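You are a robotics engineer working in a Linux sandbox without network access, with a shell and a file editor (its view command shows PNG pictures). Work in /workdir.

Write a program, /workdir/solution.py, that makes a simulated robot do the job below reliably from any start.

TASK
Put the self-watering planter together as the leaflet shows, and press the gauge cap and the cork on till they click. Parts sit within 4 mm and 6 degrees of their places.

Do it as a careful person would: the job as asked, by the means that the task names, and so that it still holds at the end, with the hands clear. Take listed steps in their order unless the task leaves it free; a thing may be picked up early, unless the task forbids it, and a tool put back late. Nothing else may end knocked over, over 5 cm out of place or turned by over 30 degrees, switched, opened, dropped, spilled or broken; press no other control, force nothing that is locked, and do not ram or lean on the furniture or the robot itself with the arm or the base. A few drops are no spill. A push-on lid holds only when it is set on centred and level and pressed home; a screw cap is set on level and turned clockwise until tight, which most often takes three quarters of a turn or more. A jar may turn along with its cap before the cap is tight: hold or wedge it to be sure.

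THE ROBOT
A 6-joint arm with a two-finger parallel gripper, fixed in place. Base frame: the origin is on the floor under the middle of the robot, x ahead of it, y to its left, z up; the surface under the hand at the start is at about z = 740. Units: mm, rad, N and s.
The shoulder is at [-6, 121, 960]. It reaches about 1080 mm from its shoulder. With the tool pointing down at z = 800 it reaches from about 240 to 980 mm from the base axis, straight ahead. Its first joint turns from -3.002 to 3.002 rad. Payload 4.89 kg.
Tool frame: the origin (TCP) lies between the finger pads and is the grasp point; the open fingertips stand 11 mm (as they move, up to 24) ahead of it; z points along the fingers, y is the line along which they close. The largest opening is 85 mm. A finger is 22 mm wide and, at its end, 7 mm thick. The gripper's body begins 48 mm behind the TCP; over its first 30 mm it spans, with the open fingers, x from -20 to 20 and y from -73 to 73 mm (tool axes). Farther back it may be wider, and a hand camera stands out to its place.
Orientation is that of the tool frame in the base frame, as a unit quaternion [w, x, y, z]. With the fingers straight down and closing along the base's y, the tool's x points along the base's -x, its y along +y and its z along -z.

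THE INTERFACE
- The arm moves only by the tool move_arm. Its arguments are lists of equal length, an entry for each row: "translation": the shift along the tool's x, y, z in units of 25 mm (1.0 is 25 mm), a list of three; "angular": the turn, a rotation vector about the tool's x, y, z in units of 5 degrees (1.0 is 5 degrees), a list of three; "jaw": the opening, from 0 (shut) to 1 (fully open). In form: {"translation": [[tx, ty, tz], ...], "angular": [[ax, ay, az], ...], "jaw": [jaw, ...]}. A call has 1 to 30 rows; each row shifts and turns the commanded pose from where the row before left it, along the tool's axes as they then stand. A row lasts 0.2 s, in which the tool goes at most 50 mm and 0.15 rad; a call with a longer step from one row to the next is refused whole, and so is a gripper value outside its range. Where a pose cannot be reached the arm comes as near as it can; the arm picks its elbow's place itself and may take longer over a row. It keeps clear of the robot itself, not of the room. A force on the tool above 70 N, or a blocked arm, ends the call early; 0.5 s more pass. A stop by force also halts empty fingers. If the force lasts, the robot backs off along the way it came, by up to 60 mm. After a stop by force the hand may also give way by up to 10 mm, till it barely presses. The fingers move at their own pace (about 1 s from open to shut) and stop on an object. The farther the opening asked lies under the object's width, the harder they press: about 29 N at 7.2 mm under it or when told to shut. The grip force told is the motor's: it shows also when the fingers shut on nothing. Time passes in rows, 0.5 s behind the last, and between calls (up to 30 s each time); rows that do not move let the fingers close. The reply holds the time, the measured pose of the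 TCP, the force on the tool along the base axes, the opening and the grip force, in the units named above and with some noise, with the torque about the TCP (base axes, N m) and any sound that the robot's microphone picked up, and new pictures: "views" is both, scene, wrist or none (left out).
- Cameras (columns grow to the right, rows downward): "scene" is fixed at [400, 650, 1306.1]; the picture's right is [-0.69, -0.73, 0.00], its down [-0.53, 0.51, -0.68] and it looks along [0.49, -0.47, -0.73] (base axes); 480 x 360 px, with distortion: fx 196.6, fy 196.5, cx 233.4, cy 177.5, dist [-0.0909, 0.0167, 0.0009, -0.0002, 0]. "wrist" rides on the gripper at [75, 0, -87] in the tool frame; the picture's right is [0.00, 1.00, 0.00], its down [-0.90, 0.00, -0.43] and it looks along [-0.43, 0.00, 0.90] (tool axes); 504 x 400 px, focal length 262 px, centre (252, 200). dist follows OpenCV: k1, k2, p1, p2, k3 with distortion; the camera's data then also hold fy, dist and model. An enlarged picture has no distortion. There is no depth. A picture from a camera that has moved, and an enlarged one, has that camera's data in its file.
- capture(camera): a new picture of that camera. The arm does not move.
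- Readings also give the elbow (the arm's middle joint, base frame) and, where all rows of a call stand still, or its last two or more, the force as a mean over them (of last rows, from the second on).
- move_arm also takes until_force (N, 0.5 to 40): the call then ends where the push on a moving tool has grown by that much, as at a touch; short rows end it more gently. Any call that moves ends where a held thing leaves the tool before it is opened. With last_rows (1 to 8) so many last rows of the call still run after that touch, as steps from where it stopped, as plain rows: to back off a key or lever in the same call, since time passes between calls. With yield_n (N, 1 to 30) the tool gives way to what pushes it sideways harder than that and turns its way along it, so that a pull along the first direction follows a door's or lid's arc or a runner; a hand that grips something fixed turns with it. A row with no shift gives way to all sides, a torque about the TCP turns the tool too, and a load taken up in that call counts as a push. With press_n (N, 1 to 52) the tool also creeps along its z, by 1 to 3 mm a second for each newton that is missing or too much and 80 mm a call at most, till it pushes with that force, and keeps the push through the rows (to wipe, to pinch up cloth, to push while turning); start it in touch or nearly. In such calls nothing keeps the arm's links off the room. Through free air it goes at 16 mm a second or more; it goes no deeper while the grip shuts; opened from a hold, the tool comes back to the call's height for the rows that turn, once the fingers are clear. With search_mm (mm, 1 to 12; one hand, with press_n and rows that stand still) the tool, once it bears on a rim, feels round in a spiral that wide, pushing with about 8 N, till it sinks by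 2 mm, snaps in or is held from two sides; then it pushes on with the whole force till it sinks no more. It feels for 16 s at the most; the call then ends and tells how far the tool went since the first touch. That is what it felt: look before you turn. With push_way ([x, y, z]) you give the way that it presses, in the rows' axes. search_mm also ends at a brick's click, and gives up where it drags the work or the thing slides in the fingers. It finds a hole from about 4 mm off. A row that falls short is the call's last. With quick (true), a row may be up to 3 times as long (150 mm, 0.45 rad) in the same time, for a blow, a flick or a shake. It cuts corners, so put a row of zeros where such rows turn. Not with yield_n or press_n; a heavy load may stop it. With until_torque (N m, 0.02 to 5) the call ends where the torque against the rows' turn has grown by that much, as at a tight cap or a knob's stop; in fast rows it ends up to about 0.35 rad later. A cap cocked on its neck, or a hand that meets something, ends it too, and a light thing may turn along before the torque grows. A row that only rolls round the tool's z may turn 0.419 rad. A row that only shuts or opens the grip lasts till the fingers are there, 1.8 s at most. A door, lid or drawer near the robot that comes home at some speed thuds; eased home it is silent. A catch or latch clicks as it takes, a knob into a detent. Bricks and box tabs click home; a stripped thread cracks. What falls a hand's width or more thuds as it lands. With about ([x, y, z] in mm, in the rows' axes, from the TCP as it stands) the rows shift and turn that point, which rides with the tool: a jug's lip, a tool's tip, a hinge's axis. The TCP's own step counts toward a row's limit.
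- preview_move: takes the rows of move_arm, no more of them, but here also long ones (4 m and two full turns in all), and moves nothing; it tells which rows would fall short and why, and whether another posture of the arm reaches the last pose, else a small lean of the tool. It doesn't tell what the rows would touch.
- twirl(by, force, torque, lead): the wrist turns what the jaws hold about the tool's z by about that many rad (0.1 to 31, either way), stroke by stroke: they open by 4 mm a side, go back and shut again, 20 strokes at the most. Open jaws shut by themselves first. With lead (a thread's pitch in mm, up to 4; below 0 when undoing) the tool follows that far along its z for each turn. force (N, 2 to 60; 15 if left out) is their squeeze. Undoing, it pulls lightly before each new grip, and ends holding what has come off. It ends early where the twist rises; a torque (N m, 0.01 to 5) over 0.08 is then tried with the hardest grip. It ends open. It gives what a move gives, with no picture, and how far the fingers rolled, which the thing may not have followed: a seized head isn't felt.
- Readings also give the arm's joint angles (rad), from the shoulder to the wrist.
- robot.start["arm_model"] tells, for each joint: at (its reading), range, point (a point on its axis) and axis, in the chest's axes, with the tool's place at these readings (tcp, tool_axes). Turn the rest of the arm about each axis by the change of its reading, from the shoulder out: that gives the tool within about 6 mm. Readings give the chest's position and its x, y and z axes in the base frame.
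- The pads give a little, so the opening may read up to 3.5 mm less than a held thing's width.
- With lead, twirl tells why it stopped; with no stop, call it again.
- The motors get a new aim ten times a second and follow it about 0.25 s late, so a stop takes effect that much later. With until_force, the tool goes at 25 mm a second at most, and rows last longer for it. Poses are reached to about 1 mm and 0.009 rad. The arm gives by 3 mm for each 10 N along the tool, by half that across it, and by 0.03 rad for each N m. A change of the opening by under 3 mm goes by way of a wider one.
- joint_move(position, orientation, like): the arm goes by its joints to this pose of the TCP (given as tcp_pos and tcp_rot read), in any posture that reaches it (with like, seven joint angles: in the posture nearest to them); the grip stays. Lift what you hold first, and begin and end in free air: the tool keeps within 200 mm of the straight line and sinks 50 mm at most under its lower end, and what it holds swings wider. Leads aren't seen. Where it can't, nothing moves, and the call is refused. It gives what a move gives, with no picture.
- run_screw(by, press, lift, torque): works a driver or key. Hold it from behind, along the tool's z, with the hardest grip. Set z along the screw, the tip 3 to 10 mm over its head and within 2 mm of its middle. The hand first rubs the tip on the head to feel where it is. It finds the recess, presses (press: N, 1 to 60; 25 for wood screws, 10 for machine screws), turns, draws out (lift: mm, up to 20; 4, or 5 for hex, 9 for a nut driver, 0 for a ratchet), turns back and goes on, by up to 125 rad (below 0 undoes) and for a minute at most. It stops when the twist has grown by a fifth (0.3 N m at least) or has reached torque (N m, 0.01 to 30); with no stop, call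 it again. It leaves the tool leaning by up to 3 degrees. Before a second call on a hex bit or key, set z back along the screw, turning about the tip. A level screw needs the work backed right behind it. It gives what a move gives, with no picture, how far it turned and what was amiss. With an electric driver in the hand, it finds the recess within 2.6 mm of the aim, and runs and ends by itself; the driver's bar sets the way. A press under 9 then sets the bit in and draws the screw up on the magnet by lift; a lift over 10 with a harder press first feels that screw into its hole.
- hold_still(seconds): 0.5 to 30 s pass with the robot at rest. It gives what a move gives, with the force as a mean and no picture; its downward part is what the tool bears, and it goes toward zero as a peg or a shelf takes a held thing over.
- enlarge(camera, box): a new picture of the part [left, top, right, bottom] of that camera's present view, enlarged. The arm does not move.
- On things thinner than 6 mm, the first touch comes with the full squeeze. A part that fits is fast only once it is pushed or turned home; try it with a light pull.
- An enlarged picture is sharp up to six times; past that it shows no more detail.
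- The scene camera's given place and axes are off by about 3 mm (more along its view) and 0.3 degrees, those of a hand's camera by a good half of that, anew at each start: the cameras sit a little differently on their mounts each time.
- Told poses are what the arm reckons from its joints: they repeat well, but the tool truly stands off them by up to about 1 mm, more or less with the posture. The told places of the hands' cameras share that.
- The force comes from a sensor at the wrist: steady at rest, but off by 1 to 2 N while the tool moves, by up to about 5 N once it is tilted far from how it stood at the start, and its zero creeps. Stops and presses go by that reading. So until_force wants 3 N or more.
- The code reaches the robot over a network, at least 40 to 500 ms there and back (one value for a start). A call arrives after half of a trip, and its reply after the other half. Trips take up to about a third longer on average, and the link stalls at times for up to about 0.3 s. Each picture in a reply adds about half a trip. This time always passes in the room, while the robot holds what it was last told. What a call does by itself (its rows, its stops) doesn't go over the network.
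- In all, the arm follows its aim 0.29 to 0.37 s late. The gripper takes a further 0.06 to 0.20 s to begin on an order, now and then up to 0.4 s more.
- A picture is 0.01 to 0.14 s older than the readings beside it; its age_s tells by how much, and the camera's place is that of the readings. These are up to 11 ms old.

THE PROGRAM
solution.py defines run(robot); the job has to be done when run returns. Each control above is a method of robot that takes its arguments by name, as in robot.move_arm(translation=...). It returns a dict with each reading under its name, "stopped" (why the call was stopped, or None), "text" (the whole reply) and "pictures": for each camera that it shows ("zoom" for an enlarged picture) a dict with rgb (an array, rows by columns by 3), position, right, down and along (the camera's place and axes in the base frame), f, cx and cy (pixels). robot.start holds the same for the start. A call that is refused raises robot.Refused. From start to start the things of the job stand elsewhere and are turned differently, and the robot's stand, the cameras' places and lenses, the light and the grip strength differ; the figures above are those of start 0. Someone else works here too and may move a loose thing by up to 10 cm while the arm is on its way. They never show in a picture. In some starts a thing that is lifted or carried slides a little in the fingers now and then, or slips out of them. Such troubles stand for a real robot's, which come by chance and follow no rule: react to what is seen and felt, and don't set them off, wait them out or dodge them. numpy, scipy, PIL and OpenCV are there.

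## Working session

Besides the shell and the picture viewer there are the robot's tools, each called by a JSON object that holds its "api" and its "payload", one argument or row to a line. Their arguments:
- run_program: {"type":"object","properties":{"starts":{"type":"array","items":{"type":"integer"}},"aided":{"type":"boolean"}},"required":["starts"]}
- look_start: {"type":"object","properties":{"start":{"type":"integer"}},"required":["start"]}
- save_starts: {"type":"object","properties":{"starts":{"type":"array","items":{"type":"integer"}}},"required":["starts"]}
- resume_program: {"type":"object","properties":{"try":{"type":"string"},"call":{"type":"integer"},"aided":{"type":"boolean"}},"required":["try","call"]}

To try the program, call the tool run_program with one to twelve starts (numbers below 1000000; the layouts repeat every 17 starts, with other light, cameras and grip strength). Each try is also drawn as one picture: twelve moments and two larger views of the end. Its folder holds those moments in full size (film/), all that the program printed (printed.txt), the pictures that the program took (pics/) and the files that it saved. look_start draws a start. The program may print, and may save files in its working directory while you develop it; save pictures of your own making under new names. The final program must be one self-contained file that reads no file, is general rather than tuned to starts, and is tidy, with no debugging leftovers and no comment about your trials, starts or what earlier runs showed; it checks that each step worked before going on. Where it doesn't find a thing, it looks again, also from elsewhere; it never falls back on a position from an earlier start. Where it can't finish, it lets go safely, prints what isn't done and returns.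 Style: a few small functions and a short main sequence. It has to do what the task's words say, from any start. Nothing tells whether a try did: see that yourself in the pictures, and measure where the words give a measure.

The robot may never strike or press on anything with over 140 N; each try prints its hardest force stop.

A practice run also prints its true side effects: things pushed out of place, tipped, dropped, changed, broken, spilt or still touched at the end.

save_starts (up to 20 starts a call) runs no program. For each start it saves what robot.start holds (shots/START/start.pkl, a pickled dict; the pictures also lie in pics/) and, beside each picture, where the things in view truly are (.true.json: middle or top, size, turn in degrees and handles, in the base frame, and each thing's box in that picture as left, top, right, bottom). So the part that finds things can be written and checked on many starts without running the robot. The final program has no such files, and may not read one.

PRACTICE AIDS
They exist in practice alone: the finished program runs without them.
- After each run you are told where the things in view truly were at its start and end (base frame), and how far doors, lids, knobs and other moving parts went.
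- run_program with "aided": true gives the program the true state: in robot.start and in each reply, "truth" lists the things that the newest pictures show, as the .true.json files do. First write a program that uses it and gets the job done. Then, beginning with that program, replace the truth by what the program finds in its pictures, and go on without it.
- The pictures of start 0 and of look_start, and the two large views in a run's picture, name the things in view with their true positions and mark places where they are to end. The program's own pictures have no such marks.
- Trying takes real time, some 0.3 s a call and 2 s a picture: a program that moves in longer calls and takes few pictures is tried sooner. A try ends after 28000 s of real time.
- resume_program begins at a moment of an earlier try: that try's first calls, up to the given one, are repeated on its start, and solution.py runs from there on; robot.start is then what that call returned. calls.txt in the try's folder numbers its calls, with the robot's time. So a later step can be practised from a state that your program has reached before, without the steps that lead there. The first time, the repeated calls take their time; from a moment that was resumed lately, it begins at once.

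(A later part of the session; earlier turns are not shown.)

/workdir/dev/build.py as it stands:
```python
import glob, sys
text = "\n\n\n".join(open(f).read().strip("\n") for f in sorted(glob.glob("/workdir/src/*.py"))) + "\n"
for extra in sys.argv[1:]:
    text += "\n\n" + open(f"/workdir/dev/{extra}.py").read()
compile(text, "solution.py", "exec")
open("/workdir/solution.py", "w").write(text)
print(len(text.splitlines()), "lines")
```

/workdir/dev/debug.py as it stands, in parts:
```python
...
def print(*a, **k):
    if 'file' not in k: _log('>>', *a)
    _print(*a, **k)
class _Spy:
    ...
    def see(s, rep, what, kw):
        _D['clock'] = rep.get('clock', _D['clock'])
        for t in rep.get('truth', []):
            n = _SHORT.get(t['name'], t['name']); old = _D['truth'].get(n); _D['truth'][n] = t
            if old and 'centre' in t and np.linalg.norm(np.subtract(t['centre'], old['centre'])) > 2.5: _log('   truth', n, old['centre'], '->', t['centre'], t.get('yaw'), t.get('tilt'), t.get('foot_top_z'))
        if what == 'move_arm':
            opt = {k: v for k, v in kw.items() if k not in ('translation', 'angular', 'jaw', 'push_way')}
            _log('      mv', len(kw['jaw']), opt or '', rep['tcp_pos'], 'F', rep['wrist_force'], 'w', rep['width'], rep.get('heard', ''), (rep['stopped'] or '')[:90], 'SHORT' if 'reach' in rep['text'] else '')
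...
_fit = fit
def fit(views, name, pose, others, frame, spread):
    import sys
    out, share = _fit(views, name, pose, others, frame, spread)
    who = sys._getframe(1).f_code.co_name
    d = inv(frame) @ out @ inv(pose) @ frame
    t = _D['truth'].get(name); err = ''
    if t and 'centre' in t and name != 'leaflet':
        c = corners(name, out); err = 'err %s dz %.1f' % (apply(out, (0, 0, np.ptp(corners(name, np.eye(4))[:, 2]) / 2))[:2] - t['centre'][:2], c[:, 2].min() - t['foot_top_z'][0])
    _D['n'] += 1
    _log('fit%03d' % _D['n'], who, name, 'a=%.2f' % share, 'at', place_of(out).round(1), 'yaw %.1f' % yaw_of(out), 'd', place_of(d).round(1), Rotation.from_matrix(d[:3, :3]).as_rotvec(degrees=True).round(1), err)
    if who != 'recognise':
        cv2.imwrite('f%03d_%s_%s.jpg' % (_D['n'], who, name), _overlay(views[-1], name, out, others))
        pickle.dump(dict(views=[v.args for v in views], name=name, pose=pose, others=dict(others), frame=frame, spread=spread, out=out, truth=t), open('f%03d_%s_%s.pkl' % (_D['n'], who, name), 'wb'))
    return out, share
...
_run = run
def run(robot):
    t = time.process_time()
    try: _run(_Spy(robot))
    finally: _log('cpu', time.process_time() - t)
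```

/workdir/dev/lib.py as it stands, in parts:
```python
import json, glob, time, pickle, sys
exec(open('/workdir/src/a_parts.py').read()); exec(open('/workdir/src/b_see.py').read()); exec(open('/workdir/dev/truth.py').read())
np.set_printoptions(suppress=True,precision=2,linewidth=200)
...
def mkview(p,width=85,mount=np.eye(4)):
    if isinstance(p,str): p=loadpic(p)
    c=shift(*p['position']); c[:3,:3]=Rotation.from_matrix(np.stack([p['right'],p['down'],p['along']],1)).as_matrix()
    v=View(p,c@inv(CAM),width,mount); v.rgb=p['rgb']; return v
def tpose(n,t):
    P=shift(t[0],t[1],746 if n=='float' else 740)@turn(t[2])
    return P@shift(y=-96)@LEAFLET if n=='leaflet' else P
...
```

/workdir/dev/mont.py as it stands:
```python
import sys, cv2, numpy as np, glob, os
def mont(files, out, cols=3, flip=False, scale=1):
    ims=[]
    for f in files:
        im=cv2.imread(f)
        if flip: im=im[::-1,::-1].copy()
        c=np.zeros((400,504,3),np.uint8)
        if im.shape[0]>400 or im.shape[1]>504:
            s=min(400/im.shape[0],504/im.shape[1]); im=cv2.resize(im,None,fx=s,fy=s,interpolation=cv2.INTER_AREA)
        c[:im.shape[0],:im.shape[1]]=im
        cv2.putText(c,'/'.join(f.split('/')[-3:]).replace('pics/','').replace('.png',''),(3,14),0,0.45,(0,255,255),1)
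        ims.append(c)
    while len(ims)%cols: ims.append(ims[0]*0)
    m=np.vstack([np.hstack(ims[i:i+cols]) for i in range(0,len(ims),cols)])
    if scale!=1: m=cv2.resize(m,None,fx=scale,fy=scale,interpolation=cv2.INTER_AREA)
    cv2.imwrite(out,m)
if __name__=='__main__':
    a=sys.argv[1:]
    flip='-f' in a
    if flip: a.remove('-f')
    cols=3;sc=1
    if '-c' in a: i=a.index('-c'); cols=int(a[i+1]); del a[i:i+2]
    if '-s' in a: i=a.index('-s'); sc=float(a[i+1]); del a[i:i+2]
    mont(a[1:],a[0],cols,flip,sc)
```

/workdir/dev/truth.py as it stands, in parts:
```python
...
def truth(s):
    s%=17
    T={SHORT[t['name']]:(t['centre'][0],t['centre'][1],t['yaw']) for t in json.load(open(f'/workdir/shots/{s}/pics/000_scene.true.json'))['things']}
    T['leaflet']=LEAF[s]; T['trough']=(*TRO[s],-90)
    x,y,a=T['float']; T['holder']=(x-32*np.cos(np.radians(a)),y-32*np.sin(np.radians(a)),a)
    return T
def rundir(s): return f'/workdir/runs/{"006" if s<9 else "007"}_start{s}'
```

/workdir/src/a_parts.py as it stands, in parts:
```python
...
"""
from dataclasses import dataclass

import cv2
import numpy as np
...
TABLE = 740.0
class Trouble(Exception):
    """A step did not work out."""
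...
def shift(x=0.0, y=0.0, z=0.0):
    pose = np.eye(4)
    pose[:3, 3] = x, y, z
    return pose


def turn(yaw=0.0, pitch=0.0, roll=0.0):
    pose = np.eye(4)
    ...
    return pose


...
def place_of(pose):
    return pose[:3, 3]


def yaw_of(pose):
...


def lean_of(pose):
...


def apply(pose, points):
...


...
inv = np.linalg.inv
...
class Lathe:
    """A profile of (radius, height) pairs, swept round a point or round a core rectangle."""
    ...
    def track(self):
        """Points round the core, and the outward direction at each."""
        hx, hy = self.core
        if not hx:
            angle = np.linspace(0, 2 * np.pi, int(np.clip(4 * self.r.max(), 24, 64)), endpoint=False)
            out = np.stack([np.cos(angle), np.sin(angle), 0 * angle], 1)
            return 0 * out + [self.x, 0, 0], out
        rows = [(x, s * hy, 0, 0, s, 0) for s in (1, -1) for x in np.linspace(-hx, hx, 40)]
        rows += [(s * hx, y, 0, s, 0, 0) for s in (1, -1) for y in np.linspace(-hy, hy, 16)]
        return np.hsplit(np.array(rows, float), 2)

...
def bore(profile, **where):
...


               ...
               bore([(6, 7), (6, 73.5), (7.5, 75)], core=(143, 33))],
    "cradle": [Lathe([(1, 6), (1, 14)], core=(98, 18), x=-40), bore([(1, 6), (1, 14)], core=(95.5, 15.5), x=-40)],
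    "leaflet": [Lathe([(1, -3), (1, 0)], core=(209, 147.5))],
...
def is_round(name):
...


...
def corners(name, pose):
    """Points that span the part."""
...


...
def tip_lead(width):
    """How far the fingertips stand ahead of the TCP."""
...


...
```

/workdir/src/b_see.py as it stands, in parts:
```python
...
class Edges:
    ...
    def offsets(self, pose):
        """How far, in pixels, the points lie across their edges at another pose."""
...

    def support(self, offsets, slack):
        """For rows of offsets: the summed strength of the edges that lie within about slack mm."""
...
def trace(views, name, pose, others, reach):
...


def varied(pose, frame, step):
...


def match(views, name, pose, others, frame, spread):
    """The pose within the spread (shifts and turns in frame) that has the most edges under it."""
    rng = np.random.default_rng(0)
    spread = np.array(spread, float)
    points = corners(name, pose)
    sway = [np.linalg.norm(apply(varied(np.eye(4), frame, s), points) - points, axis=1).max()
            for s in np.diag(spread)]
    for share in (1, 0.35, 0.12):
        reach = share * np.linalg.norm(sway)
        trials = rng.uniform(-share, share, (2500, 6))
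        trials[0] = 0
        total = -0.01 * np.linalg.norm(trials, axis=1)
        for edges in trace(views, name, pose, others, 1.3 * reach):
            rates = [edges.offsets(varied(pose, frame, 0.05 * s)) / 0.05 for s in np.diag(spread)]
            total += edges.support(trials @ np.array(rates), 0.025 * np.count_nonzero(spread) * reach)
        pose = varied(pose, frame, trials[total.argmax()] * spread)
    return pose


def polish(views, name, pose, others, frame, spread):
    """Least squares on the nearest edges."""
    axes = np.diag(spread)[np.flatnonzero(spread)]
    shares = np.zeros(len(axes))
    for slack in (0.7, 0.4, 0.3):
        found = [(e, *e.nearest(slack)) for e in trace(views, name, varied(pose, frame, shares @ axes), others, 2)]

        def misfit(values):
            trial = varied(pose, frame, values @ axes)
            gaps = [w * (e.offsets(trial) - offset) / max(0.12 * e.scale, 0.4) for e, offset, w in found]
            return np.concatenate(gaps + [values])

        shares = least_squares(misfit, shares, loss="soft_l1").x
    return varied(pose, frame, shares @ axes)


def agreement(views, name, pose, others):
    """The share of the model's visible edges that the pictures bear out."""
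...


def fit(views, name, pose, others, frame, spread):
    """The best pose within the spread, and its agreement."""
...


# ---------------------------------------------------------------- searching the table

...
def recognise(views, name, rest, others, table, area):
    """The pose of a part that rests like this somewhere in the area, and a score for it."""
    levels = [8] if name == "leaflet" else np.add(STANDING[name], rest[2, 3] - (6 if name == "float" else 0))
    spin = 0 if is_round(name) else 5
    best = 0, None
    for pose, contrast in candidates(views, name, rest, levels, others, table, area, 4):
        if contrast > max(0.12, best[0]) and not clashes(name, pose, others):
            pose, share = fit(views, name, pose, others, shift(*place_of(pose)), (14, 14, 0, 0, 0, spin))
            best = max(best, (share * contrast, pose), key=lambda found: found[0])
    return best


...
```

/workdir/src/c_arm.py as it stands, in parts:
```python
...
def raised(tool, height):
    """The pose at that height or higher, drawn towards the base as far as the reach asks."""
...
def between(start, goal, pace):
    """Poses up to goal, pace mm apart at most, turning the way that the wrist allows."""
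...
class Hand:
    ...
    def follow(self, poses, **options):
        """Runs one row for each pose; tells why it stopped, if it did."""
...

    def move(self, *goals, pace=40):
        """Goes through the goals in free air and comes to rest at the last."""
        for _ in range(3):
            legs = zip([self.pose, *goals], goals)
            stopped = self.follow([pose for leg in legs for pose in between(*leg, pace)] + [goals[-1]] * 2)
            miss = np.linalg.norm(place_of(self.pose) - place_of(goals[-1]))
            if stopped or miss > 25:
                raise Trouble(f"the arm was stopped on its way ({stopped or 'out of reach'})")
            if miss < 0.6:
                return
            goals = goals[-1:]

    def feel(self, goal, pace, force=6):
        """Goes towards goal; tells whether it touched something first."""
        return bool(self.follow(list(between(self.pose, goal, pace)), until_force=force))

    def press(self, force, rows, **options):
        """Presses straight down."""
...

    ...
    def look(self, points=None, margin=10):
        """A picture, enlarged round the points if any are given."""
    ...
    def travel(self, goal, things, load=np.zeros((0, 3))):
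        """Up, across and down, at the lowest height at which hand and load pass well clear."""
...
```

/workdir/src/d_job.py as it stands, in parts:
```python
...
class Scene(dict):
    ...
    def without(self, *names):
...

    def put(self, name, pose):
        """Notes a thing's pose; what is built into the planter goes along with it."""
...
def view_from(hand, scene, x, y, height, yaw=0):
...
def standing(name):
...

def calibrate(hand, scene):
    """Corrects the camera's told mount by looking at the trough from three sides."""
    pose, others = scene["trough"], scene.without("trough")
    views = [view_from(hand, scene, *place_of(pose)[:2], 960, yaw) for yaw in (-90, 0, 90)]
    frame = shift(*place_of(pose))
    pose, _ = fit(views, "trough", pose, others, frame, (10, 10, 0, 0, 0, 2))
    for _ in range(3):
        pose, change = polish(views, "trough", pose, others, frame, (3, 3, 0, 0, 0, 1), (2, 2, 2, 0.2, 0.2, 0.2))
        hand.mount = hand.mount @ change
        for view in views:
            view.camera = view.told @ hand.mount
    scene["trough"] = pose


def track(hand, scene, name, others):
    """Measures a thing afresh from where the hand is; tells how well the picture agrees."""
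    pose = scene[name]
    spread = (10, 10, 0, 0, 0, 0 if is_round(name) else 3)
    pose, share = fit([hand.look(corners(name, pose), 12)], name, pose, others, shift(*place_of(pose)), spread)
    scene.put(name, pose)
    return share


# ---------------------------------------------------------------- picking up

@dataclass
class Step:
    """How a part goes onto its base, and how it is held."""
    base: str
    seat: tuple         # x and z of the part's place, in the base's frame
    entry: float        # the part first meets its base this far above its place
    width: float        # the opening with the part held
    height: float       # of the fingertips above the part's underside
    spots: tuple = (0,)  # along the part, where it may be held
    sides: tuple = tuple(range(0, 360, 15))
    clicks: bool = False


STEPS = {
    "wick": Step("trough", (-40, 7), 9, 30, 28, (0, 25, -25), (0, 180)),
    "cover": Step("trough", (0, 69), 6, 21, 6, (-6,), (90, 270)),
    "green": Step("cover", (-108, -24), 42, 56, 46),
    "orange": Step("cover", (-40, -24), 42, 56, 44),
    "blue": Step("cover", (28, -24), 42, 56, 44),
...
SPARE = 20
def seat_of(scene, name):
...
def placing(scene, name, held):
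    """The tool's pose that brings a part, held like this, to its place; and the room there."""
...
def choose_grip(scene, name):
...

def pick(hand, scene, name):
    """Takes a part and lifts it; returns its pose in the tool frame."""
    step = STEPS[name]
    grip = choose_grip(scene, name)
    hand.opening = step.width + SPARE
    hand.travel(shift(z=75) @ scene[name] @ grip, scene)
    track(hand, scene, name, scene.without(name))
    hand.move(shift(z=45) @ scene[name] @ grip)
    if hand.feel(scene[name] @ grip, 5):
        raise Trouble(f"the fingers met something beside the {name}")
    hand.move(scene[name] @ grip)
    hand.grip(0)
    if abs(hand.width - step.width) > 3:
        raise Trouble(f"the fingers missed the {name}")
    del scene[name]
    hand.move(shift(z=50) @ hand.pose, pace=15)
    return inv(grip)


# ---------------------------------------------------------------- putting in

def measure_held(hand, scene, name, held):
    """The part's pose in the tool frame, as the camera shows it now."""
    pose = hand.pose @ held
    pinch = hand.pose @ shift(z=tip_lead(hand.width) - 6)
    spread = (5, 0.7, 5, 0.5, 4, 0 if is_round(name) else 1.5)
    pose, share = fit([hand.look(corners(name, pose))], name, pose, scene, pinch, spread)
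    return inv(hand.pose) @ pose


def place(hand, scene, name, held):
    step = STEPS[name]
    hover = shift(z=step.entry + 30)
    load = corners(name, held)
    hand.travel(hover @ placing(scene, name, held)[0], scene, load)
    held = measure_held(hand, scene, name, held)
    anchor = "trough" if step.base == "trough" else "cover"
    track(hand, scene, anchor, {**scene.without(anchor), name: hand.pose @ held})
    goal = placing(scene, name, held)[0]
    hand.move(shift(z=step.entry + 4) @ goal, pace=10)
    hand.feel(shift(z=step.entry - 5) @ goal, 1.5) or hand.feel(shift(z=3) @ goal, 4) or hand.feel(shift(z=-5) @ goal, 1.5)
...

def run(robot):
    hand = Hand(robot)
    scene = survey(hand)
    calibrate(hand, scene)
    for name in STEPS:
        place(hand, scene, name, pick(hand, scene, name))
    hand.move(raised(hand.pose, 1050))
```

View /tmp/m.png

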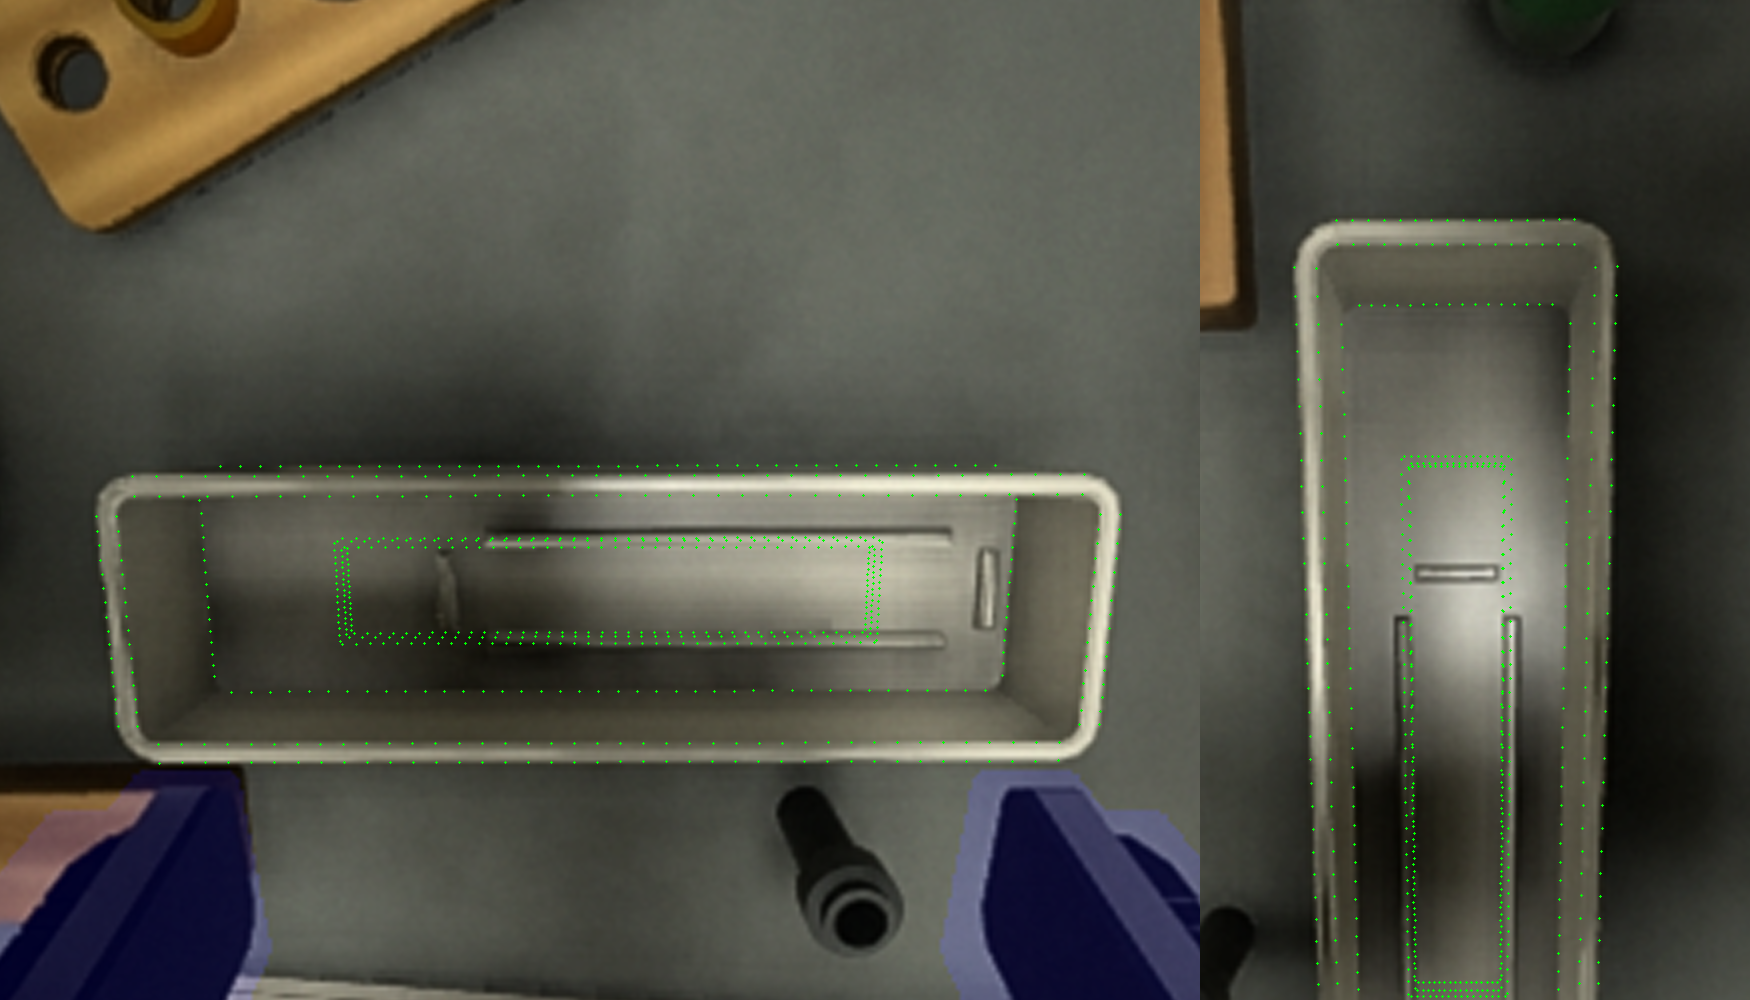

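```bash
cd /workdir; tail -1 runs/009_start4/log.txt; python3 - <<'EOF'
s=open('/workdir/src/a_parts.py').read()
s=s.replace('''        rows = [(x, s * hy, 0, 0, s, 0) for s in (1, -1) for x in np.linspace(-hx, hx, 40)]
        rows += [(s * hx, y, 0, s, 0, 0)''','''        rows = [(self.x + x, s * hy, 0, 0, s, 0) for s in (1, -1) for x in np.linspace(-hx, hx, 40)]
        rows += [(self.x + s * hx, y, 0, s, 0, 0)''')
s=s.replace('''[Lathe([(1, 6), (1, 14)], core=(98, 18), x=-40), bore([(1, 6), (1, 14)], core=(95.5, 15.5), x=-40)]''','''[Lathe([(5.5, 7), (5.5, 12)], core=(95, 15), x=-40), bore([(1.5, 7), (1.5, 12)], core=(95, 15), x=-40)]''')
open('/workdir/src/a_parts.py','w').write(s)
s=open('/workdir/src/b_see.py').read()
a=s.index('def match'); b=s.index('def polish')
s=s[:a]+'''def matches(views, name, pose, others, frame, spread):
    """Distinct poses within the spread (shifts and turns in frame), those with most edges under them first."""
    points = corners(name, pose)
    sway = np.array([np.linalg.norm(apply(varied(np.eye(4), frame, s), points) - points, axis=1).max()
                     for s in np.diag(spread)])
    reach = np.linalg.norm(sway)
    trials = np.random.default_rng(0).uniform(-1, 1, (3000, 6))
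    trials[0] = 0
    total = -0.01 * np.linalg.norm(trials, axis=1)
    for edges in trace(views, name, pose, others, 1.3 * reach):
        rates = [edges.offsets(varied(pose, frame, 0.05 * s)) / 0.05 for s in np.diag(spread)]
        total += edges.support(trials @ np.array(rates), 0.02 * np.count_nonzero(spread) * reach)
    while True:
        best = trials[total.argmax()]
        yield varied(pose, frame, best * spread)
        total[np.linalg.norm((trials - best) * sway, axis=1) < 0.3 * reach] = -1


'''+s[b:]
a=s.index('def fit'); b=s.index('# ---------------------------------------------------------------- searching')
s=s[:a]+'''def fit(views, name, pose, others, frame, spread, tries=4):
    """The best pose within about the spread, and its agreement."""
    spread, results = np.array(spread, float), []
    for guess in islice(matches(views, name, pose, others, frame, spread), tries):
        for share in (0.35, 0.12):
            guess = next(matches(views, name, guess, others, frame, share * spread))
        guess = polish(views, name, guess, others, frame, np.minimum(spread, 3))
        results.append((guess, agreement(views, name, guess, others)))
    return max(results, key=lambda result: result[1])


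'''+s[b:]
s=s.replace("(14, 14, 0, 0, 0, spin))","(14, 14, 0, 0, 0, spin), 1)")
open('/workdir/src/b_see.py','w').write(s)
s=open('/workdir/src/a_parts.py').read()
s=s.replace("from dataclasses import dataclass\n","from dataclasses import dataclass\nfrom itertools import islice\n")
open('/workdir/src/a_parts.py','w').write(s)
EOF
cat > /tmp/c.py <<'EOF'
exec(open('/workdir/dev/lib.py').read())
for s in range(int(sys.argv[1]),int(sys.argv[2])):
    T=truth(s); scene={k:tpose(k,T[k]) for k in T}; tp=scene.pop('trough')
    A=[];b=[];sh=[];ya=[]; F=sorted(glob.glob(rundir(s)+'/pics/*wrist.png')); t0=time.time()
    for f in F[5:8]:
        v=mkview(f); p,a=fit([v],'trough',tp,scene,shift(*place_of(tp)),(8,8,5,0,0,1.5))
        A.append(np.hstack([np.eye(3)[:,:2],-v.told[:3,:3]])); b.append(place_of(p)-place_of(tp)); sh.append(a)
        ya+=[agreement([v],"cradle",p,{"trough":p}),agreement([v],"cradle",p@turn(180),{"trough":p})]
    A=np.vstack(A); b=np.hstack(b); x=np.linalg.lstsq(A,b,rcond=None)[0]; t1=time.time()-t0
    views=[mkview(f,mount=shift(*x[2:])) for f in F[1:8]]; scene['trough']=tp; zs=[]
    for n in ('trough','cover','wick','holder','blue','tube'):
        o={k:p for k,p in scene.items() if k!=n}
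        p,a=fit(views,n,scene[n],o,shift(*place_of(scene[n])),(3,3,4,0,0,0 if is_round(n) else 1),1); zs.append(p[2,3]-740)
    print(s,'%.1fs'%t1,'mount',x[2:],'res',np.abs(b-A@x).max().round(1),np.array(ya),'z',np.array(zs).round(1),flush=True)
EOF
export OMP_NUM_THREADS=1; python3 /tmp/c.py 0 9 > /tmp/o1 & python3 /tmp/c.py 9 17 > /tmp/o2; wait; cat /tmp/o1 /tmp/o2
```

```text
[239 472s] cpu 24.014581428
0 0.7s mount [-1.07 -0.12 -1.64] res 0.3 [0.69 0.4  0.67 0.37 0.58 0.4 ] z [0.1 0.6 0.7 0.5 2.  0. ]
1 0.7s mount [ 1.7   1.33 -1.98] res 0.3 [0.67 0.36 0.62 0.36 0.6  0.42] z [ 0.   0.1 -0.7  0.4  1.9  0.4]
2 0.6s mount [ 1.06  1.12 -2.21] res 0.6 [0.48 0.27 0.52 0.33 0.46 0.32] z [-0.1  0.3 -2.3 -0.8  1.1 -0.5]
3 0.6s mount [-2.41 -0.21 -2.65] res 0.4 [0.63 0.36 0.63 0.37 0.54 0.34] z [0.1 0.4 0.9 0.2 1.7 1.3]
4 0.6s mount [-0.91  3.15 -0.  ] res 0.6 [0.61 0.35 0.58 0.33 0.58 0.37] z [ 0.1  0.2 -0.   0.3  1.7  0. ]
5 0.6s mount [-0.13 -0.38 -6.05] res 0.3 [0.63 0.34 0.61 0.37 0.56 0.38] z [-0.5  0.3  0.  -0.6  3.4 -1.4]
6 0.6s mount [ 1.48  0.38 -3.17] res 0.1 [0.61 0.34 0.65 0.37 0.57 0.38] z [ 0.2 -0.  -0.7  1.7  2.6 -6.3]
7 0.6s mount [ 1.48  1.02 -1.92] res 0.1 [0.55 0.28 0.59 0.37 0.52 0.34] z [ 0.   0.2  0.   0.5 -6.4  0.8]
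8 0.6s mount [ 0.78 -0.39 -2.86] res 0.3 [0.66 0.35 0.61 0.38 0.64 0.45] z [ 0.2  0.3 -0.5  0.2  2.7  0.6]
9 0.7s mount [ 1.46  1.3  -2.25] res 0.3 [0.63 0.36 0.58 0.36 0.58 0.38] z [ 0.2 -0.9 -1.6  1.7  3.7 -0.2]
10 0.6s mount [ 0.75 -1.26  1.34] res 0.2 [0.63 0.37 0.64 0.34 0.59 0.33] z [ 0.1 -0.2 -0.1  0.8  3.3 -0.5]
11 0.6s mount [-0.23  0.32 -1.31] res 0.3 [0.58 0.35 0.58 0.35 0.61 0.41] z [ 0.2  0.6 -0.   0.4  1.4 -0.3]
12 0.6s mount [-0.38  1.23 -3.59] res 0.1 [0.61 0.33 0.58 0.33 0.61 0.42] z [-0.1  0.2 -0.8  0.2  2.7 -2.6]
13 0.6s mount [-1.35  1.61 -3.51] res 0.2 [0.63 0.35 0.6  0.34 0.65 0.4 ] z [-0.1 -0.   0.1 -0.2  2.2  0.2]
14 0.8s mount [-1.08 -0.98 -1.21] res 0.6 [0.62 0.36 0.64 0.39 0.61 0.37] z [ 0.   0.2 -6.8  0.7  0.4  0.7]
15 0.6s mount [-0.81 -3.07 -1.24] res 0.3 [0.63 0.38 0.6  0.37 0.54 0.31] z [ 0.  -0.   0.3  0.5  1.   0.3]
16 0.6s mount [-0.38 -0.96  0.02] res 0.1 [0.66 0.41 0.66 0.42 0.62 0.42] z [0.5 0.7 0.9 1.4 1.8 0. ]
```

```bash
cd /workdir; python3 - <<'EOF'
s=open('src/c_arm.py').read()
a=s.index('    def move('); b=s.index('    def feel(')
s=s[:a]+'''    def move(self, *goals, pace=40):
        """Goes through the goals in free air and comes to rest at the last."""
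        for _ in range(3):
            legs = zip([self.pose, *goals], goals)
            stopped = self.follow([pose for leg in legs for pose in between(*leg, pace)] + [goals[-1]])
            miss = np.linalg.norm(place_of(self.pose) - place_of(goals[-1]))
            if stopped or miss > 25:
                raise Trouble(f"the arm was stopped on its way ({stopped or 'out of reach'})")
            if miss < 1.5:
                return
            goals = goals[-1:]

'''+s[b:]
open('src/c_arm.py','w').write(s)

s=open('src/d_job.py').read()
a=s.index('def calibrate'); b=s.index('# ---------------------------------------------------------------- picking up')
s=s[:a]+'''def calibrate(hand, scene):
    """Corrects the camera's told place by measuring the trough from several sides; finds the cradle's end."""
    pose, others = scene["trough"], scene.without("trough")
    sightings = []
    for yaw in (-90, 0, 90, -45, 45, -110, 110):
        x, y, _ = apply(shift(*place_of(pose)) @ turn(yaw), (-35, 0, 0))
        view = view_from(hand, scene, x, y, 1050, yaw)
        seen, _ = fit([view], "trough", pose, others, shift(*place_of(pose)), (10, 10, 7, 0, 0, 2), 8)
        sightings.append((view, seen))
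        for group in combinations(sightings, 3):
            terms = np.vstack([np.hstack([np.eye(3)[:, :2], -view.camera[:3, :3]]) for view, _ in group])
            places = np.hstack([place_of(seen) - (0, 0, TABLE) for _, seen in group])
            solution = np.linalg.lstsq(terms, places, rcond=None)[0]
            if np.abs(terms @ solution - places).max() < 0.9:
                hand.mount = shift(*solution[2:])
                pose = shift(*solution[:2], TABLE) @ turn(yaw_of(group[0][1]))
                view = hand.look()
                scene["trough"] = max(pose, pose @ turn(180), key=lambda p: agreement([view], "cradle", p, {}))
                return
    raise Trouble("the trough can't be measured")


def track(hand, scene, name, others):
    """Measures a thing afresh from where the hand is; tells how well the picture agrees."""
    pose = scene[name]
    spread = (8, 8, 0, 0, 0, 0 if is_round(name) else 2)
    pose, share = fit([hand.look(corners(name, pose), 12)], name, pose, others, shift(*place_of(pose)), spread)
    scene.put(name, pose)
    return share


def locate(hand, scene, name):
    """Looks for a thing that isn't where it was."""
    x, y, _ = place_of(scene[name])
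    views = [view_from(hand, scene, x, y, 1080, yaw) for yaw in (-60, 30, 120)]
    area = np.array([(x, y)]) + [[-200], [200]]
    score, pose = recognise(views, name, standing(name), scene.without(name), scene.table, area)
    print("located", name, score)
    if pose is None:
        raise Trouble(f"the {name} is not to be seen")
    scene.put(name, pose)


'''+s[b:]
a=s.index('def pick('); b=s.index('def run(')
s=s[:a]+'''def pick(hand, scene, name):
    """Takes a part and lifts it; returns its pose in the tool frame."""
    step = STEPS[name]
    for _ in range(3):
        grip = choose_grip(scene, name)
        hand.opening = step.width + SPARE
        hand.travel(shift(z=75) @ scene[name] @ grip, scene)
        if track(hand, scene, name, scene.without(name)) > 0.45:
            break
        locate(hand, scene, name)
    hand.move(shift(z=45) @ scene[name] @ grip)
    if hand.feel(scene[name] @ grip, 5):
        raise Trouble(f"the fingers met something beside the {name}")
    hand.grip(0)
    if abs(hand.width - step.width) > 3:
        raise Trouble(f"the fingers missed the {name}")
    held = inv(hand.pose) @ scene.pop(name)
    held[1, 3] = inv(grip)[1, 3]
    hand.move(shift(z=50) @ hand.pose, pace=15)
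    return held


# ---------------------------------------------------------------- putting in

def measure_held(hand, scene, name, held):
    """The part's pose in the tool frame, as the camera shows it now."""
    pose = hand.pose @ held
    pinch = hand.pose @ shift(z=tip_lead(hand.width) - 6)
    spread = (4, 0.3, 5, 0.3, 9, 0 if is_round(name) else 1)
    pose, share = fit([hand.look(corners(name, pose))], name, pose, scene, pinch, spread, 8)
    return inv(hand.pose) @ pose


def place(hand, scene, name, held):
    step = STEPS[name]
    anchor = "trough" if step.base == "trough" else "cover"
    goal = placing(scene, name, held)[0]
    hand.travel(shift(z=step.entry + 120) @ goal @ shift(*step.aside), scene, corners(name, held))
    track(hand, scene, anchor, {**scene.without(anchor), name: hand.pose @ held})
    for attempt in range(3):
        hand.move(shift(z=step.entry + 30) @ placing(scene, name, held)[0], pace=25)
        held = measure_held(hand, scene, name, held)
        goal = placing(scene, name, held)[0]
        hand.move(shift(z=step.entry + 12) @ goal, shift(z=step.entry + 4) @ goal, pace=10)
        hand.feel(shift(z=-5) @ goal, 1.7)
        gap = place_of(hand.pose)[2] - place_of(goal)[2]
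        print(name, "gap", (place_of(hand.pose) - place_of(goal)).round(1))
        if step.clicks and gap < step.entry + 1:
            hand.press(25, 10)
            gap = place_of(hand.pose)[2] - place_of(goal)[2]
            print(name, "pressed", (place_of(hand.pose) - place_of(goal)).round(1), hand.sounds[-3:])
        if gap < 3.5:
            break
        hand.move(shift(z=step.entry + 10 - gap) @ hand.pose, pace=10)
    else:
        raise Trouble(f"the {name} won't go in")
    hand.grip(step.width + 7)
    scene[name] = seat_of(scene, name) if is_round(name) else goal @ held
    scene.planter.append(name)
    hand.move(shift(z=step.entry + 60) @ hand.pose, pace=15)
    pose, share = fit([hand.look(corners(name, scene[name]))], name, scene[name], scene.without(name), scene[name], (4, 4, 5, 3, 3, 0 if is_round(name) else 2))
    print(name, "seated", place_of(inv(scene[name]) @ pose).round(1), lean_of(pose).round(1), round(share, 2))


'''+s[b:]
s=s.replace('''    clicks: bool = False
''','''    aside: tuple = (0, 0)  # in the tool frame: from there the camera sees past the part to its base
    clicks: bool = False
''')
s=s.replace('''Step("trough", (-40, 7), 9, 30, 28, (0, 25, -25), (0, 180))''','''Step("trough", (-40, 7), 68, 30, 28, (0, 25, -25), (0, 180), (0, 90))''').replace('''(-6,), (90, 270))''','''(-6,), (90, 270), (-70, 0))''')
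s=s.replace("    hand.move(raised(hand.pose, 1050))\n","    hand.move(raised(hand.pose, 1050))\n")
open('src/d_job.py','w').write(s)
s=open('src/a_parts.py').read()
s=s.replace("import islice","import combinations, islice")
open('src/a_parts.py','w').write(s)
s=open('dev/debug.py').read()
s=s.replace("def fit(views, name, pose, others, frame, spread):","def fit(views, name, pose, others, frame, spread, *more):").replace("_fit(views, name, pose, others, frame, spread)","_fit(views, name, pose, others, frame, spread, *more)")
s=s.replace("    try: _run(_Spy(robot))\n","    try: _run(_Spy(robot))\n    except Trouble as e: print('TROUBLE', e)\n")
s=s.replace("> 2.5: _log","> 2.5 or old and abs(old.get('tilt', 0) - t.get('tilt', 0)) > 1: _log")
open('dev/debug.py','w').write(s)
EOF
python3 dev/build.py debug
```

```text
956 lines
```

{"api": "run_program", "payload": {
  "starts": [4],
  "aided": true
}}

```text
start 4: the program ran to its end; ended at 382 s after 171 calls; force stops 0; side effects: none; picture: runs/011_start4/film.png
truly, at the start (base frame, mm): clay wick middle [648.0, 524.0, 758.0], turned 28.0 degrees; bamboo cover middle [437.0, 187.0, 758.0], turned -62.0 degrees; green potted succulent middle [639.0, 4.0, 795.0], turned -128.0 degrees; orange potted succulent middle [630.0, -142.0, 782.0], turned -71.0 degrees; blue potted succulent middle [721.0, -112.0, 789.0], turned 76.0 degrees; gauge tube middle [760.0, 327.0, 788.0], turned -149.0 degrees; red float middle [765.0, 16.0, 803.0], turned -89.0 degrees; gauge cap middle [766.0, 420.0, 765.0], turned -9.0 degrees; filler cork middle [455.0, 553.0, 755.0], turned 100.0 degrees; ceramic trough middle [670.0, 250.0, 777.0], turned -90.0 degrees
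truly, at the end (base frame, mm): bamboo cover middle [670.0, 249.0, 827.0], turned -90.0 degrees; green potted succulent middle [671.0, 357.0, 840.0], turned -83.0 degrees; orange potted succulent middle [670.0, 289.0, 827.0], turned -27.0 degrees; blue potted succulent middle [671.0, 222.0, 834.0], turned 121.0 degrees; gauge tube middle [670.0, 121.0, 805.0], turned -73.0 degrees; red float middle [670.0, 120.0, 818.0], turned -45.0 degrees; gauge cap middle [670.0, 121.0, 871.0], turned 21.0 degrees; filler cork middle [670.0, 166.0, 846.0], turned 146.0 degrees; ceramic trough middle [670.0, 250.0, 777.0], turned -90.0 degrees; gauge holder middle [765.0, 48.0, 758.0], turned -89.0 degrees; planter leaflet middle [938.0, 265.0, 873.0], turned -95.0 degrees
wick gap [ 0.6 -1.   6.6]
wick gap [ 0.9 -0.  -3.6]
wick seated [ 0.6 -0.4  1.5] 2.9 0.88
cover gap [ 0.4 -1.   0.5]
cover seated [ 0.4 -0.   0.3] 0.2 0.79
green gap [0.4 0.1 2. ]
green seated [0.4 0.6 2.1] 0.6 0.84
orange gap [-0.3  0.   2. ]
orange seated [0.7 0.2 2.3] 0.5 0.84
blue gap [0.2 0.7 1.8]
blue seated [0.  0.6 1.9] 0.6 0.83
tube gap [-0.5  0.8  0.3]
tube seated [-0.1 -0.1 -0.2] 0.2 0.77
float gap [ 0.8 -1.6  2.3]
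float seated [-2.8  0.1  4.5] 3.0 0.71
cap gap [-0.5 -0.2  1.9]
cap pressed [-0.3 -0.1  0.7] ['', '', 'snap']
cap seated [0.2 0.  0.4] 0.3 0.81
cork gap [-0.   0.   4.1]
cork pressed [ 0.1  0.7 -1.2] ['', '', 'snap']
cork seated [-1.3  0.2 -2.2] 1.4 0.84
```

```bash
cd /workdir/runs/011_start4; cp ../../solution.py /workdir/dev/v1.py; grep -E "fit|mount|>>|cpu" log.txt | grep -v recognise | cut -c1-170; grep -E "truth (wick|cover)" log.txt | cut -c1-130; python3 ../../dev/mont.py -c 3 -s 0.8 /tmp/m.png f*measure_held*.jpg
```

```text
[11 38s] fit021 calibrate trough a=0.79 at [671.1 253.7 737.8] yaw 89.9 d [ 4.6  2.6 -2.2] [ 0.   0.  -0.1] err [1.14 3.73] dz -2.2
[13 43s] fit022 calibrate trough a=0.87 at [667.1 251.1 739.1] yaw 90.0 d [ 0.6 -0.1 -0.9] [ 0.  0. -0.] err [-2.9   1.09] dz -0.9
[15 48s] fit023 calibrate trough a=0.81 at [669.2 246.8 739. ] yaw 90.0 d [ 2.6 -4.4 -1. ] [ 0.  0. -0.] err [-0.83 -3.22] dz -1.0
[16 48s] mount [-0.95  3.64  0.2 ] [0. 0. 0.] trough [670.26 250.21 740.  ] -90.08875995216854
[18 53s] fit024 track wick a=0.96 at [648.4 525.1 740. ] yaw 27.4 d [ 3.4 -0.1  0. ] [0.  0.  0.1] err [0.38 1.08] dz 1.0
[24 66s] fit025 track trough a=0.85 at [670.2 250.4 740. ] yaw -90.1 d [-0.   0.2  0. ] [0. 0. 0.] err [0.24 0.39] dz 0.0
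[26 68s] fit026 measure_held wick a=0.77 at [670.6 286.4 845.8] yaw 89.5 d [ 3.7  0.1 -1.2] [-0.3 -0.5  0.2] err [-0.42 -2.7 ] dz 2.1
[29 81s] >> wick gap [ 0.6 -1.   6.6]
[32 85s] fit027 measure_held wick a=0.82 at [670.5 293.1 839.1] yaw 89.7 d [-2.9 -0.6  6. ] [ 0.1 -0.3  0. ] err [0.53 0.04] dz -3.3
[35 98s] >> wick gap [ 0.9 -0.  -3.6]
[38 102s] fit028 place wick a=0.88 at [670.7 291.  748.5] yaw 90.5 d [ 0.6 -0.4  1.5] [0.3 2.9 0.5] err [-0.25  1.93] dz -2.3
[38 102s] >> wick seated [ 0.6 -0.4  1.5] 2.9 0.88
[41 108s] fit029 track cover a=0.76 at [438.1 187.9 740. ] yaw -61.8 d [ 4.1 -0.6  0. ] [0.  0.  0.1] err [1.13 0.88] dz 0.0
[48 121s] fit030 track trough a=0.84 at [670.4 250.3 740. ] yaw -90.1 d [ 0.2 -0.1  0. ] [ 0.  0. -0.] err [0.4  0.26] dz 0.0
[50 124s] fit031 measure_held cover a=0.74 at [670.8 251.3 845.7] yaw -89.9 d [-0.3  0.2 -0.3] [-0.4 -0.1 -0.3] err [0.7  0.25] dz 1.4
[52 129s] >> cover gap [ 0.4 -1.   0.5]
[55 132s] fit032 place cover a=0.79 at [670.4 249.8 809.3] yaw -90.2 d [ 0.4 -0.   0.3] [ 0.1 -0.1 -0.1] err [ 0.33 -0.16] dz 0.1
[55 132s] >> cover seated [ 0.4 -0.   0.3] 0.2 0.79
[57 137s] fit033 track green a=0.71 at [639.6   5.3 740. ] yaw -0.0 d [4.4 0.  0. ] [0. 0. 0.] err [0.61 1.31] dz 0.0
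[63 149s] fit034 track cover a=0.78 at [669.6 250.1 809. ] yaw -90.2 d [-0.8 -0.2  0. ] [ 0.   0.  -0.1] err [-0.37  0.07] dz 0.0
[65 152s] fit035 measure_held green a=0.77 at [669.1 358.3 859.2] yaw 45.3 d [ 0.   0.5 -2. ] [ 0.2  0.4 -0. ] err [-0.06  0.7 ] dz 2.0
[67 161s] >> green gap [0.4 0.1 2. ]
[70 165s] fit036 place green a=0.84 at [670.5 357.6 787.1] yaw -90.2 d [0.4 0.6 2.1] [ 0.3 -0.6  0. ] err [-0.75  1.19] dz 1.9
[70 165s] >> green seated [0.4 0.6 2.1] 0.6 0.84
[73 172s] fit037 track orange a=0.66 at [ 630.8 -141.2  740. ] yaw -0.0 d [4.6 1.1 0. ] [0. 0. 0.] err [0.77 0.85] dz 0.0
[79 184s] fit038 track cover a=0.66 at [669.9 250.3 809. ] yaw -90.3 d [0.3 0.2 0. ] [-0.  -0.  -0.1] err [-0.09  0.27] dz 0.0
[81 187s] fit039 measure_held orange a=0.80 at [669.9 289.2 859.5] yaw 44.7 d [ 0.3  0.3 -1.9] [0.1 0.4 0. ] err [-0.19  0.47] dz 2.3
[83 196s] >> orange gap [-0.3  0.   2. ]
[86 200s] fit040 place orange a=0.84 at [670.3 289.6 787.3] yaw -90.3 d [0.7 0.2 2.3] [ 0.1 -0.4 -0. ] err [0.19 0.92] dz 2.1
[86 200s] >> orange seated [0.7 0.2 2.3] 0.5 0.84
[89 206s] fit041 track blue a=0.72 at [ 721.4 -111.2  740. ] yaw -0.0 d [4.1 0.5 0. ] [0. 0. 0.] err [0.4  0.76] dz 0.0
[96 219s] fit042 track cover a=0.68 at [670.4 250.2 809. ] yaw -90.5 d [ 0.5 -0.1  0. ] [ 0.  -0.  -0.3] err [0.37 0.19] dz 0.0
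[98 222s] fit043 measure_held blue a=0.83 at [669.9 222.  859.3] yaw 44.3 d [ 0.3  0.5 -1.9] [0.2 0.4 0. ] err [-0.19  1.34] dz 2.2
[100 231s] >> blue gap [0.2 0.7 1.8]
[103 235s] fit044 place blue a=0.83 at [670.7 222.2 786.9] yaw -90.5 d [0.  0.6 1.9] [ 0.3 -0.5  0. ] err [0.43 0.61] dz 1.7
[103 235s] >> blue seated [0.  0.6 1.9] 0.6 0.83
[105 240s] fit045 track tube a=0.79 at [760.6 328.  740. ] yaw -0.0 d [3.7 0.2 0. ] [0. 0. 0.] err [0.57 0.99] dz 0.0
[111 252s] fit046 track cover a=0.71 at [670.1 250.2 809. ] yaw -90.1 d [-0.2  0.   0. ] [0.  0.  0.4] err [0.14 0.23] dz 0.0
[113 255s] fit047 measure_held tube a=0.75 at [669.6 122.4 857.2] yaw 75.1 d [-0.8  0.5 -0.1] [ 0.5 -0.1  0. ] err [-0.67  1.49] dz 0.1
[116 268s] >> tube gap [-0.5  0.8  0.3]
[119 273s] fit048 place tube a=0.77 at [669.7 122.4 756.8] yaw -90.1 d [-0.1 -0.1 -0.2] [ 0.1 -0.1  0. ] err [-0.4   0.48] dz -0.2
[119 273s] >> tube seated [-0.1 -0.1 -0.2] 0.2 0.77
[121 276s] fit049 track float a=0.70 at [765.4  17.  746. ] yaw -0.0 d [4.  0.1 0. ] [0. 0. 0.] err [0.44 0.97] dz 0.0
[127 288s] fit050 track cover a=0.69 at [670.5 249.8 809. ] yaw -90.4 d [ 0.3 -0.5 -0. ] [-0.  -0.  -0.2] err [ 0.46 -0.23] dz 0.0
[129 290s] fit051 measure_held float a=0.74 at [669.7 121.5 884.7] yaw 45.3 d [ 1.4  0.  -2.5] [-0.1 -0.7  0. ] err [-0.25 -0.23] dz 1.7
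[132 306s] >> float gap [ 0.8 -1.6  2.3]
[135 311s] fit052 place float a=0.71 at [669.7 124.6 765.5] yaw -90.4 d [-2.8  0.1  4.5] [-0.  3. -0.] err [-0.31  1.61] dz 4.2
[135 311s] >> float seated [-2.8  0.1  4.5] 3.0 0.71
[137 316s] fit053 track cap a=0.57 at [766.5 421.  740. ] yaw -0.0 d [ 3. -0.  0.] [0. 0. 0.] err [0.53 1.04] dz 0.0
[143 328s] fit054 track cover a=0.71 at [669.7 250.1 809. ] yaw -90.0 d [-0.7  0.4  0. ] [-0.  -0.   0.3] err [-0.27  0.13] dz 0.0
[145 330s] fit055 measure_held cap a=0.73 at [670.1 122.9 883.4] yaw 29.6 d [ 0.3  0.5 -0.6] [ 0.   0.1 -0. ] err [-0.05  0.99] dz 0.3
[147 335s] >> cap gap [-0.5 -0.2  1.9]
[148 338s] >> cap pressed [-0.3 -0.1  0.7] ['', '', 'snap']
[152 344s] fit056 place cap a=0.81 at [669.6 121.9 845.4] yaw -90.0 d [0.2 0.  0.4] [ 0.1 -0.3  0. ] err [-0.43  1.02] dz 0.3
[152 344s] >> cap seated [0.2 0.  0.4] 0.3 0.81
[155 350s] fit057 track cork a=0.85 at [456.  554.6 740. ] yaw -0.0 d [4.1 0.  0. ] [0. 0. 0.] err [0.98 1.57] dz 0.0
[161 363s] fit058 track cover a=0.83 at [669.6 250.1 809. ] yaw -90.1 d [-0.1 -0.   0. ] [-0.   0.  -0.1] err [-0.4  0.1] dz 0.0
[163 366s] fit059 measure_held cork a=0.73 at [669.5 168.3 875.3] yaw 44.7 d [-0.4  0.5  0.2] [ 0.2 -1.4  0. ] err [-0.59  1.87] dz -0.0
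[165 371s] >> cork gap [-0.   0.   4.1]
[166 374s] >> cork pressed [ 0.1  0.7 -1.2] ['', '', 'snap']
[170 379s] fit060 place cork a=0.84 at [669.6 168.4 829.8] yaw -90.1 d [-1.3  0.2 -2.2] [-0.8  1.1  0. ] err [-0.17  2.09] dz -1.4
[170 379s] >> cork seated [-1.3  0.2 -2.2] 1.4 0.84
[171 382s] cpu 31.786610786999997
[22 62s]    truth wick [648.0, 525.0, 759.0] -> [648.0, 524.0, 808.0] 27.0 0 [789.0, 827.0]
[23 66s]    truth wick [648.0, 524.0, 808.0] -> [580.0, 290.0, 954.0] 90.0 0 [936.0, 973.0]
[25 68s]    truth wick [580.0, 290.0, 954.0] -> [670.0, 289.0, 863.0] 90.0 0 [844.0, 882.0]
[27 71s]    truth wick [671.0, 289.0, 863.0] -> [670.0, 294.0, 836.0] 90.0 1 [817.0, 856.0]
[28 78s]    truth wick [670.0, 294.0, 836.0] -> [671.0, 293.0, 786.0] 90.0 1 [766.0, 805.0]
[29 81s]    truth wick [671.0, 293.0, 786.0] -> [671.0, 292.0, 771.0] 90.0 0 [752.0, 790.0]
[30 83s]    truth wick [671.0, 292.0, 771.0] -> [671.0, 293.0, 841.0] 90.0 0 [822.0, 860.0]
[31 85s]    truth wick [671.0, 293.0, 841.0] -> [670.0, 293.0, 862.0] 90.0 0 [843.0, 881.0]
[33 87s]    truth wick [670.0, 293.0, 862.0] -> [670.0, 291.0, 842.0] 90.0 1 [822.0, 862.0]
[34 94s]    truth wick [670.0, 291.0, 842.0] -> [670.0, 290.0, 791.0] 90.0 1 [771.0, 811.0]
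[35 98s]    truth wick [670.0, 290.0, 791.0] -> [671.0, 290.0, 767.0] 90.0 1 [747.0, 787.0]
[45 116s]    truth cover [437.0, 187.0, 758.0] -> [437.0, 187.0, 808.0] -62.0 0 [790.0, 826.0]
[46 120s]    truth cover [437.0, 187.0, 808.0] -> [739.0, 250.0, 954.0] -90.0 0 [936.0, 973.0]
[49 124s]    truth cover [739.0, 251.0, 953.0] -> [670.0, 251.0, 863.0] -90.0 0 [844.0, 882.0]
[51 126s]    truth cover [670.0, 251.0, 863.0] -> [670.0, 250.0, 836.0] -90.0 0 [818.0, 854.0]
[52 129s]    truth cover [670.0, 250.0, 836.0] -> [670.0, 250.0, 827.0] -90.0 0 [809.0, 845.0]
```

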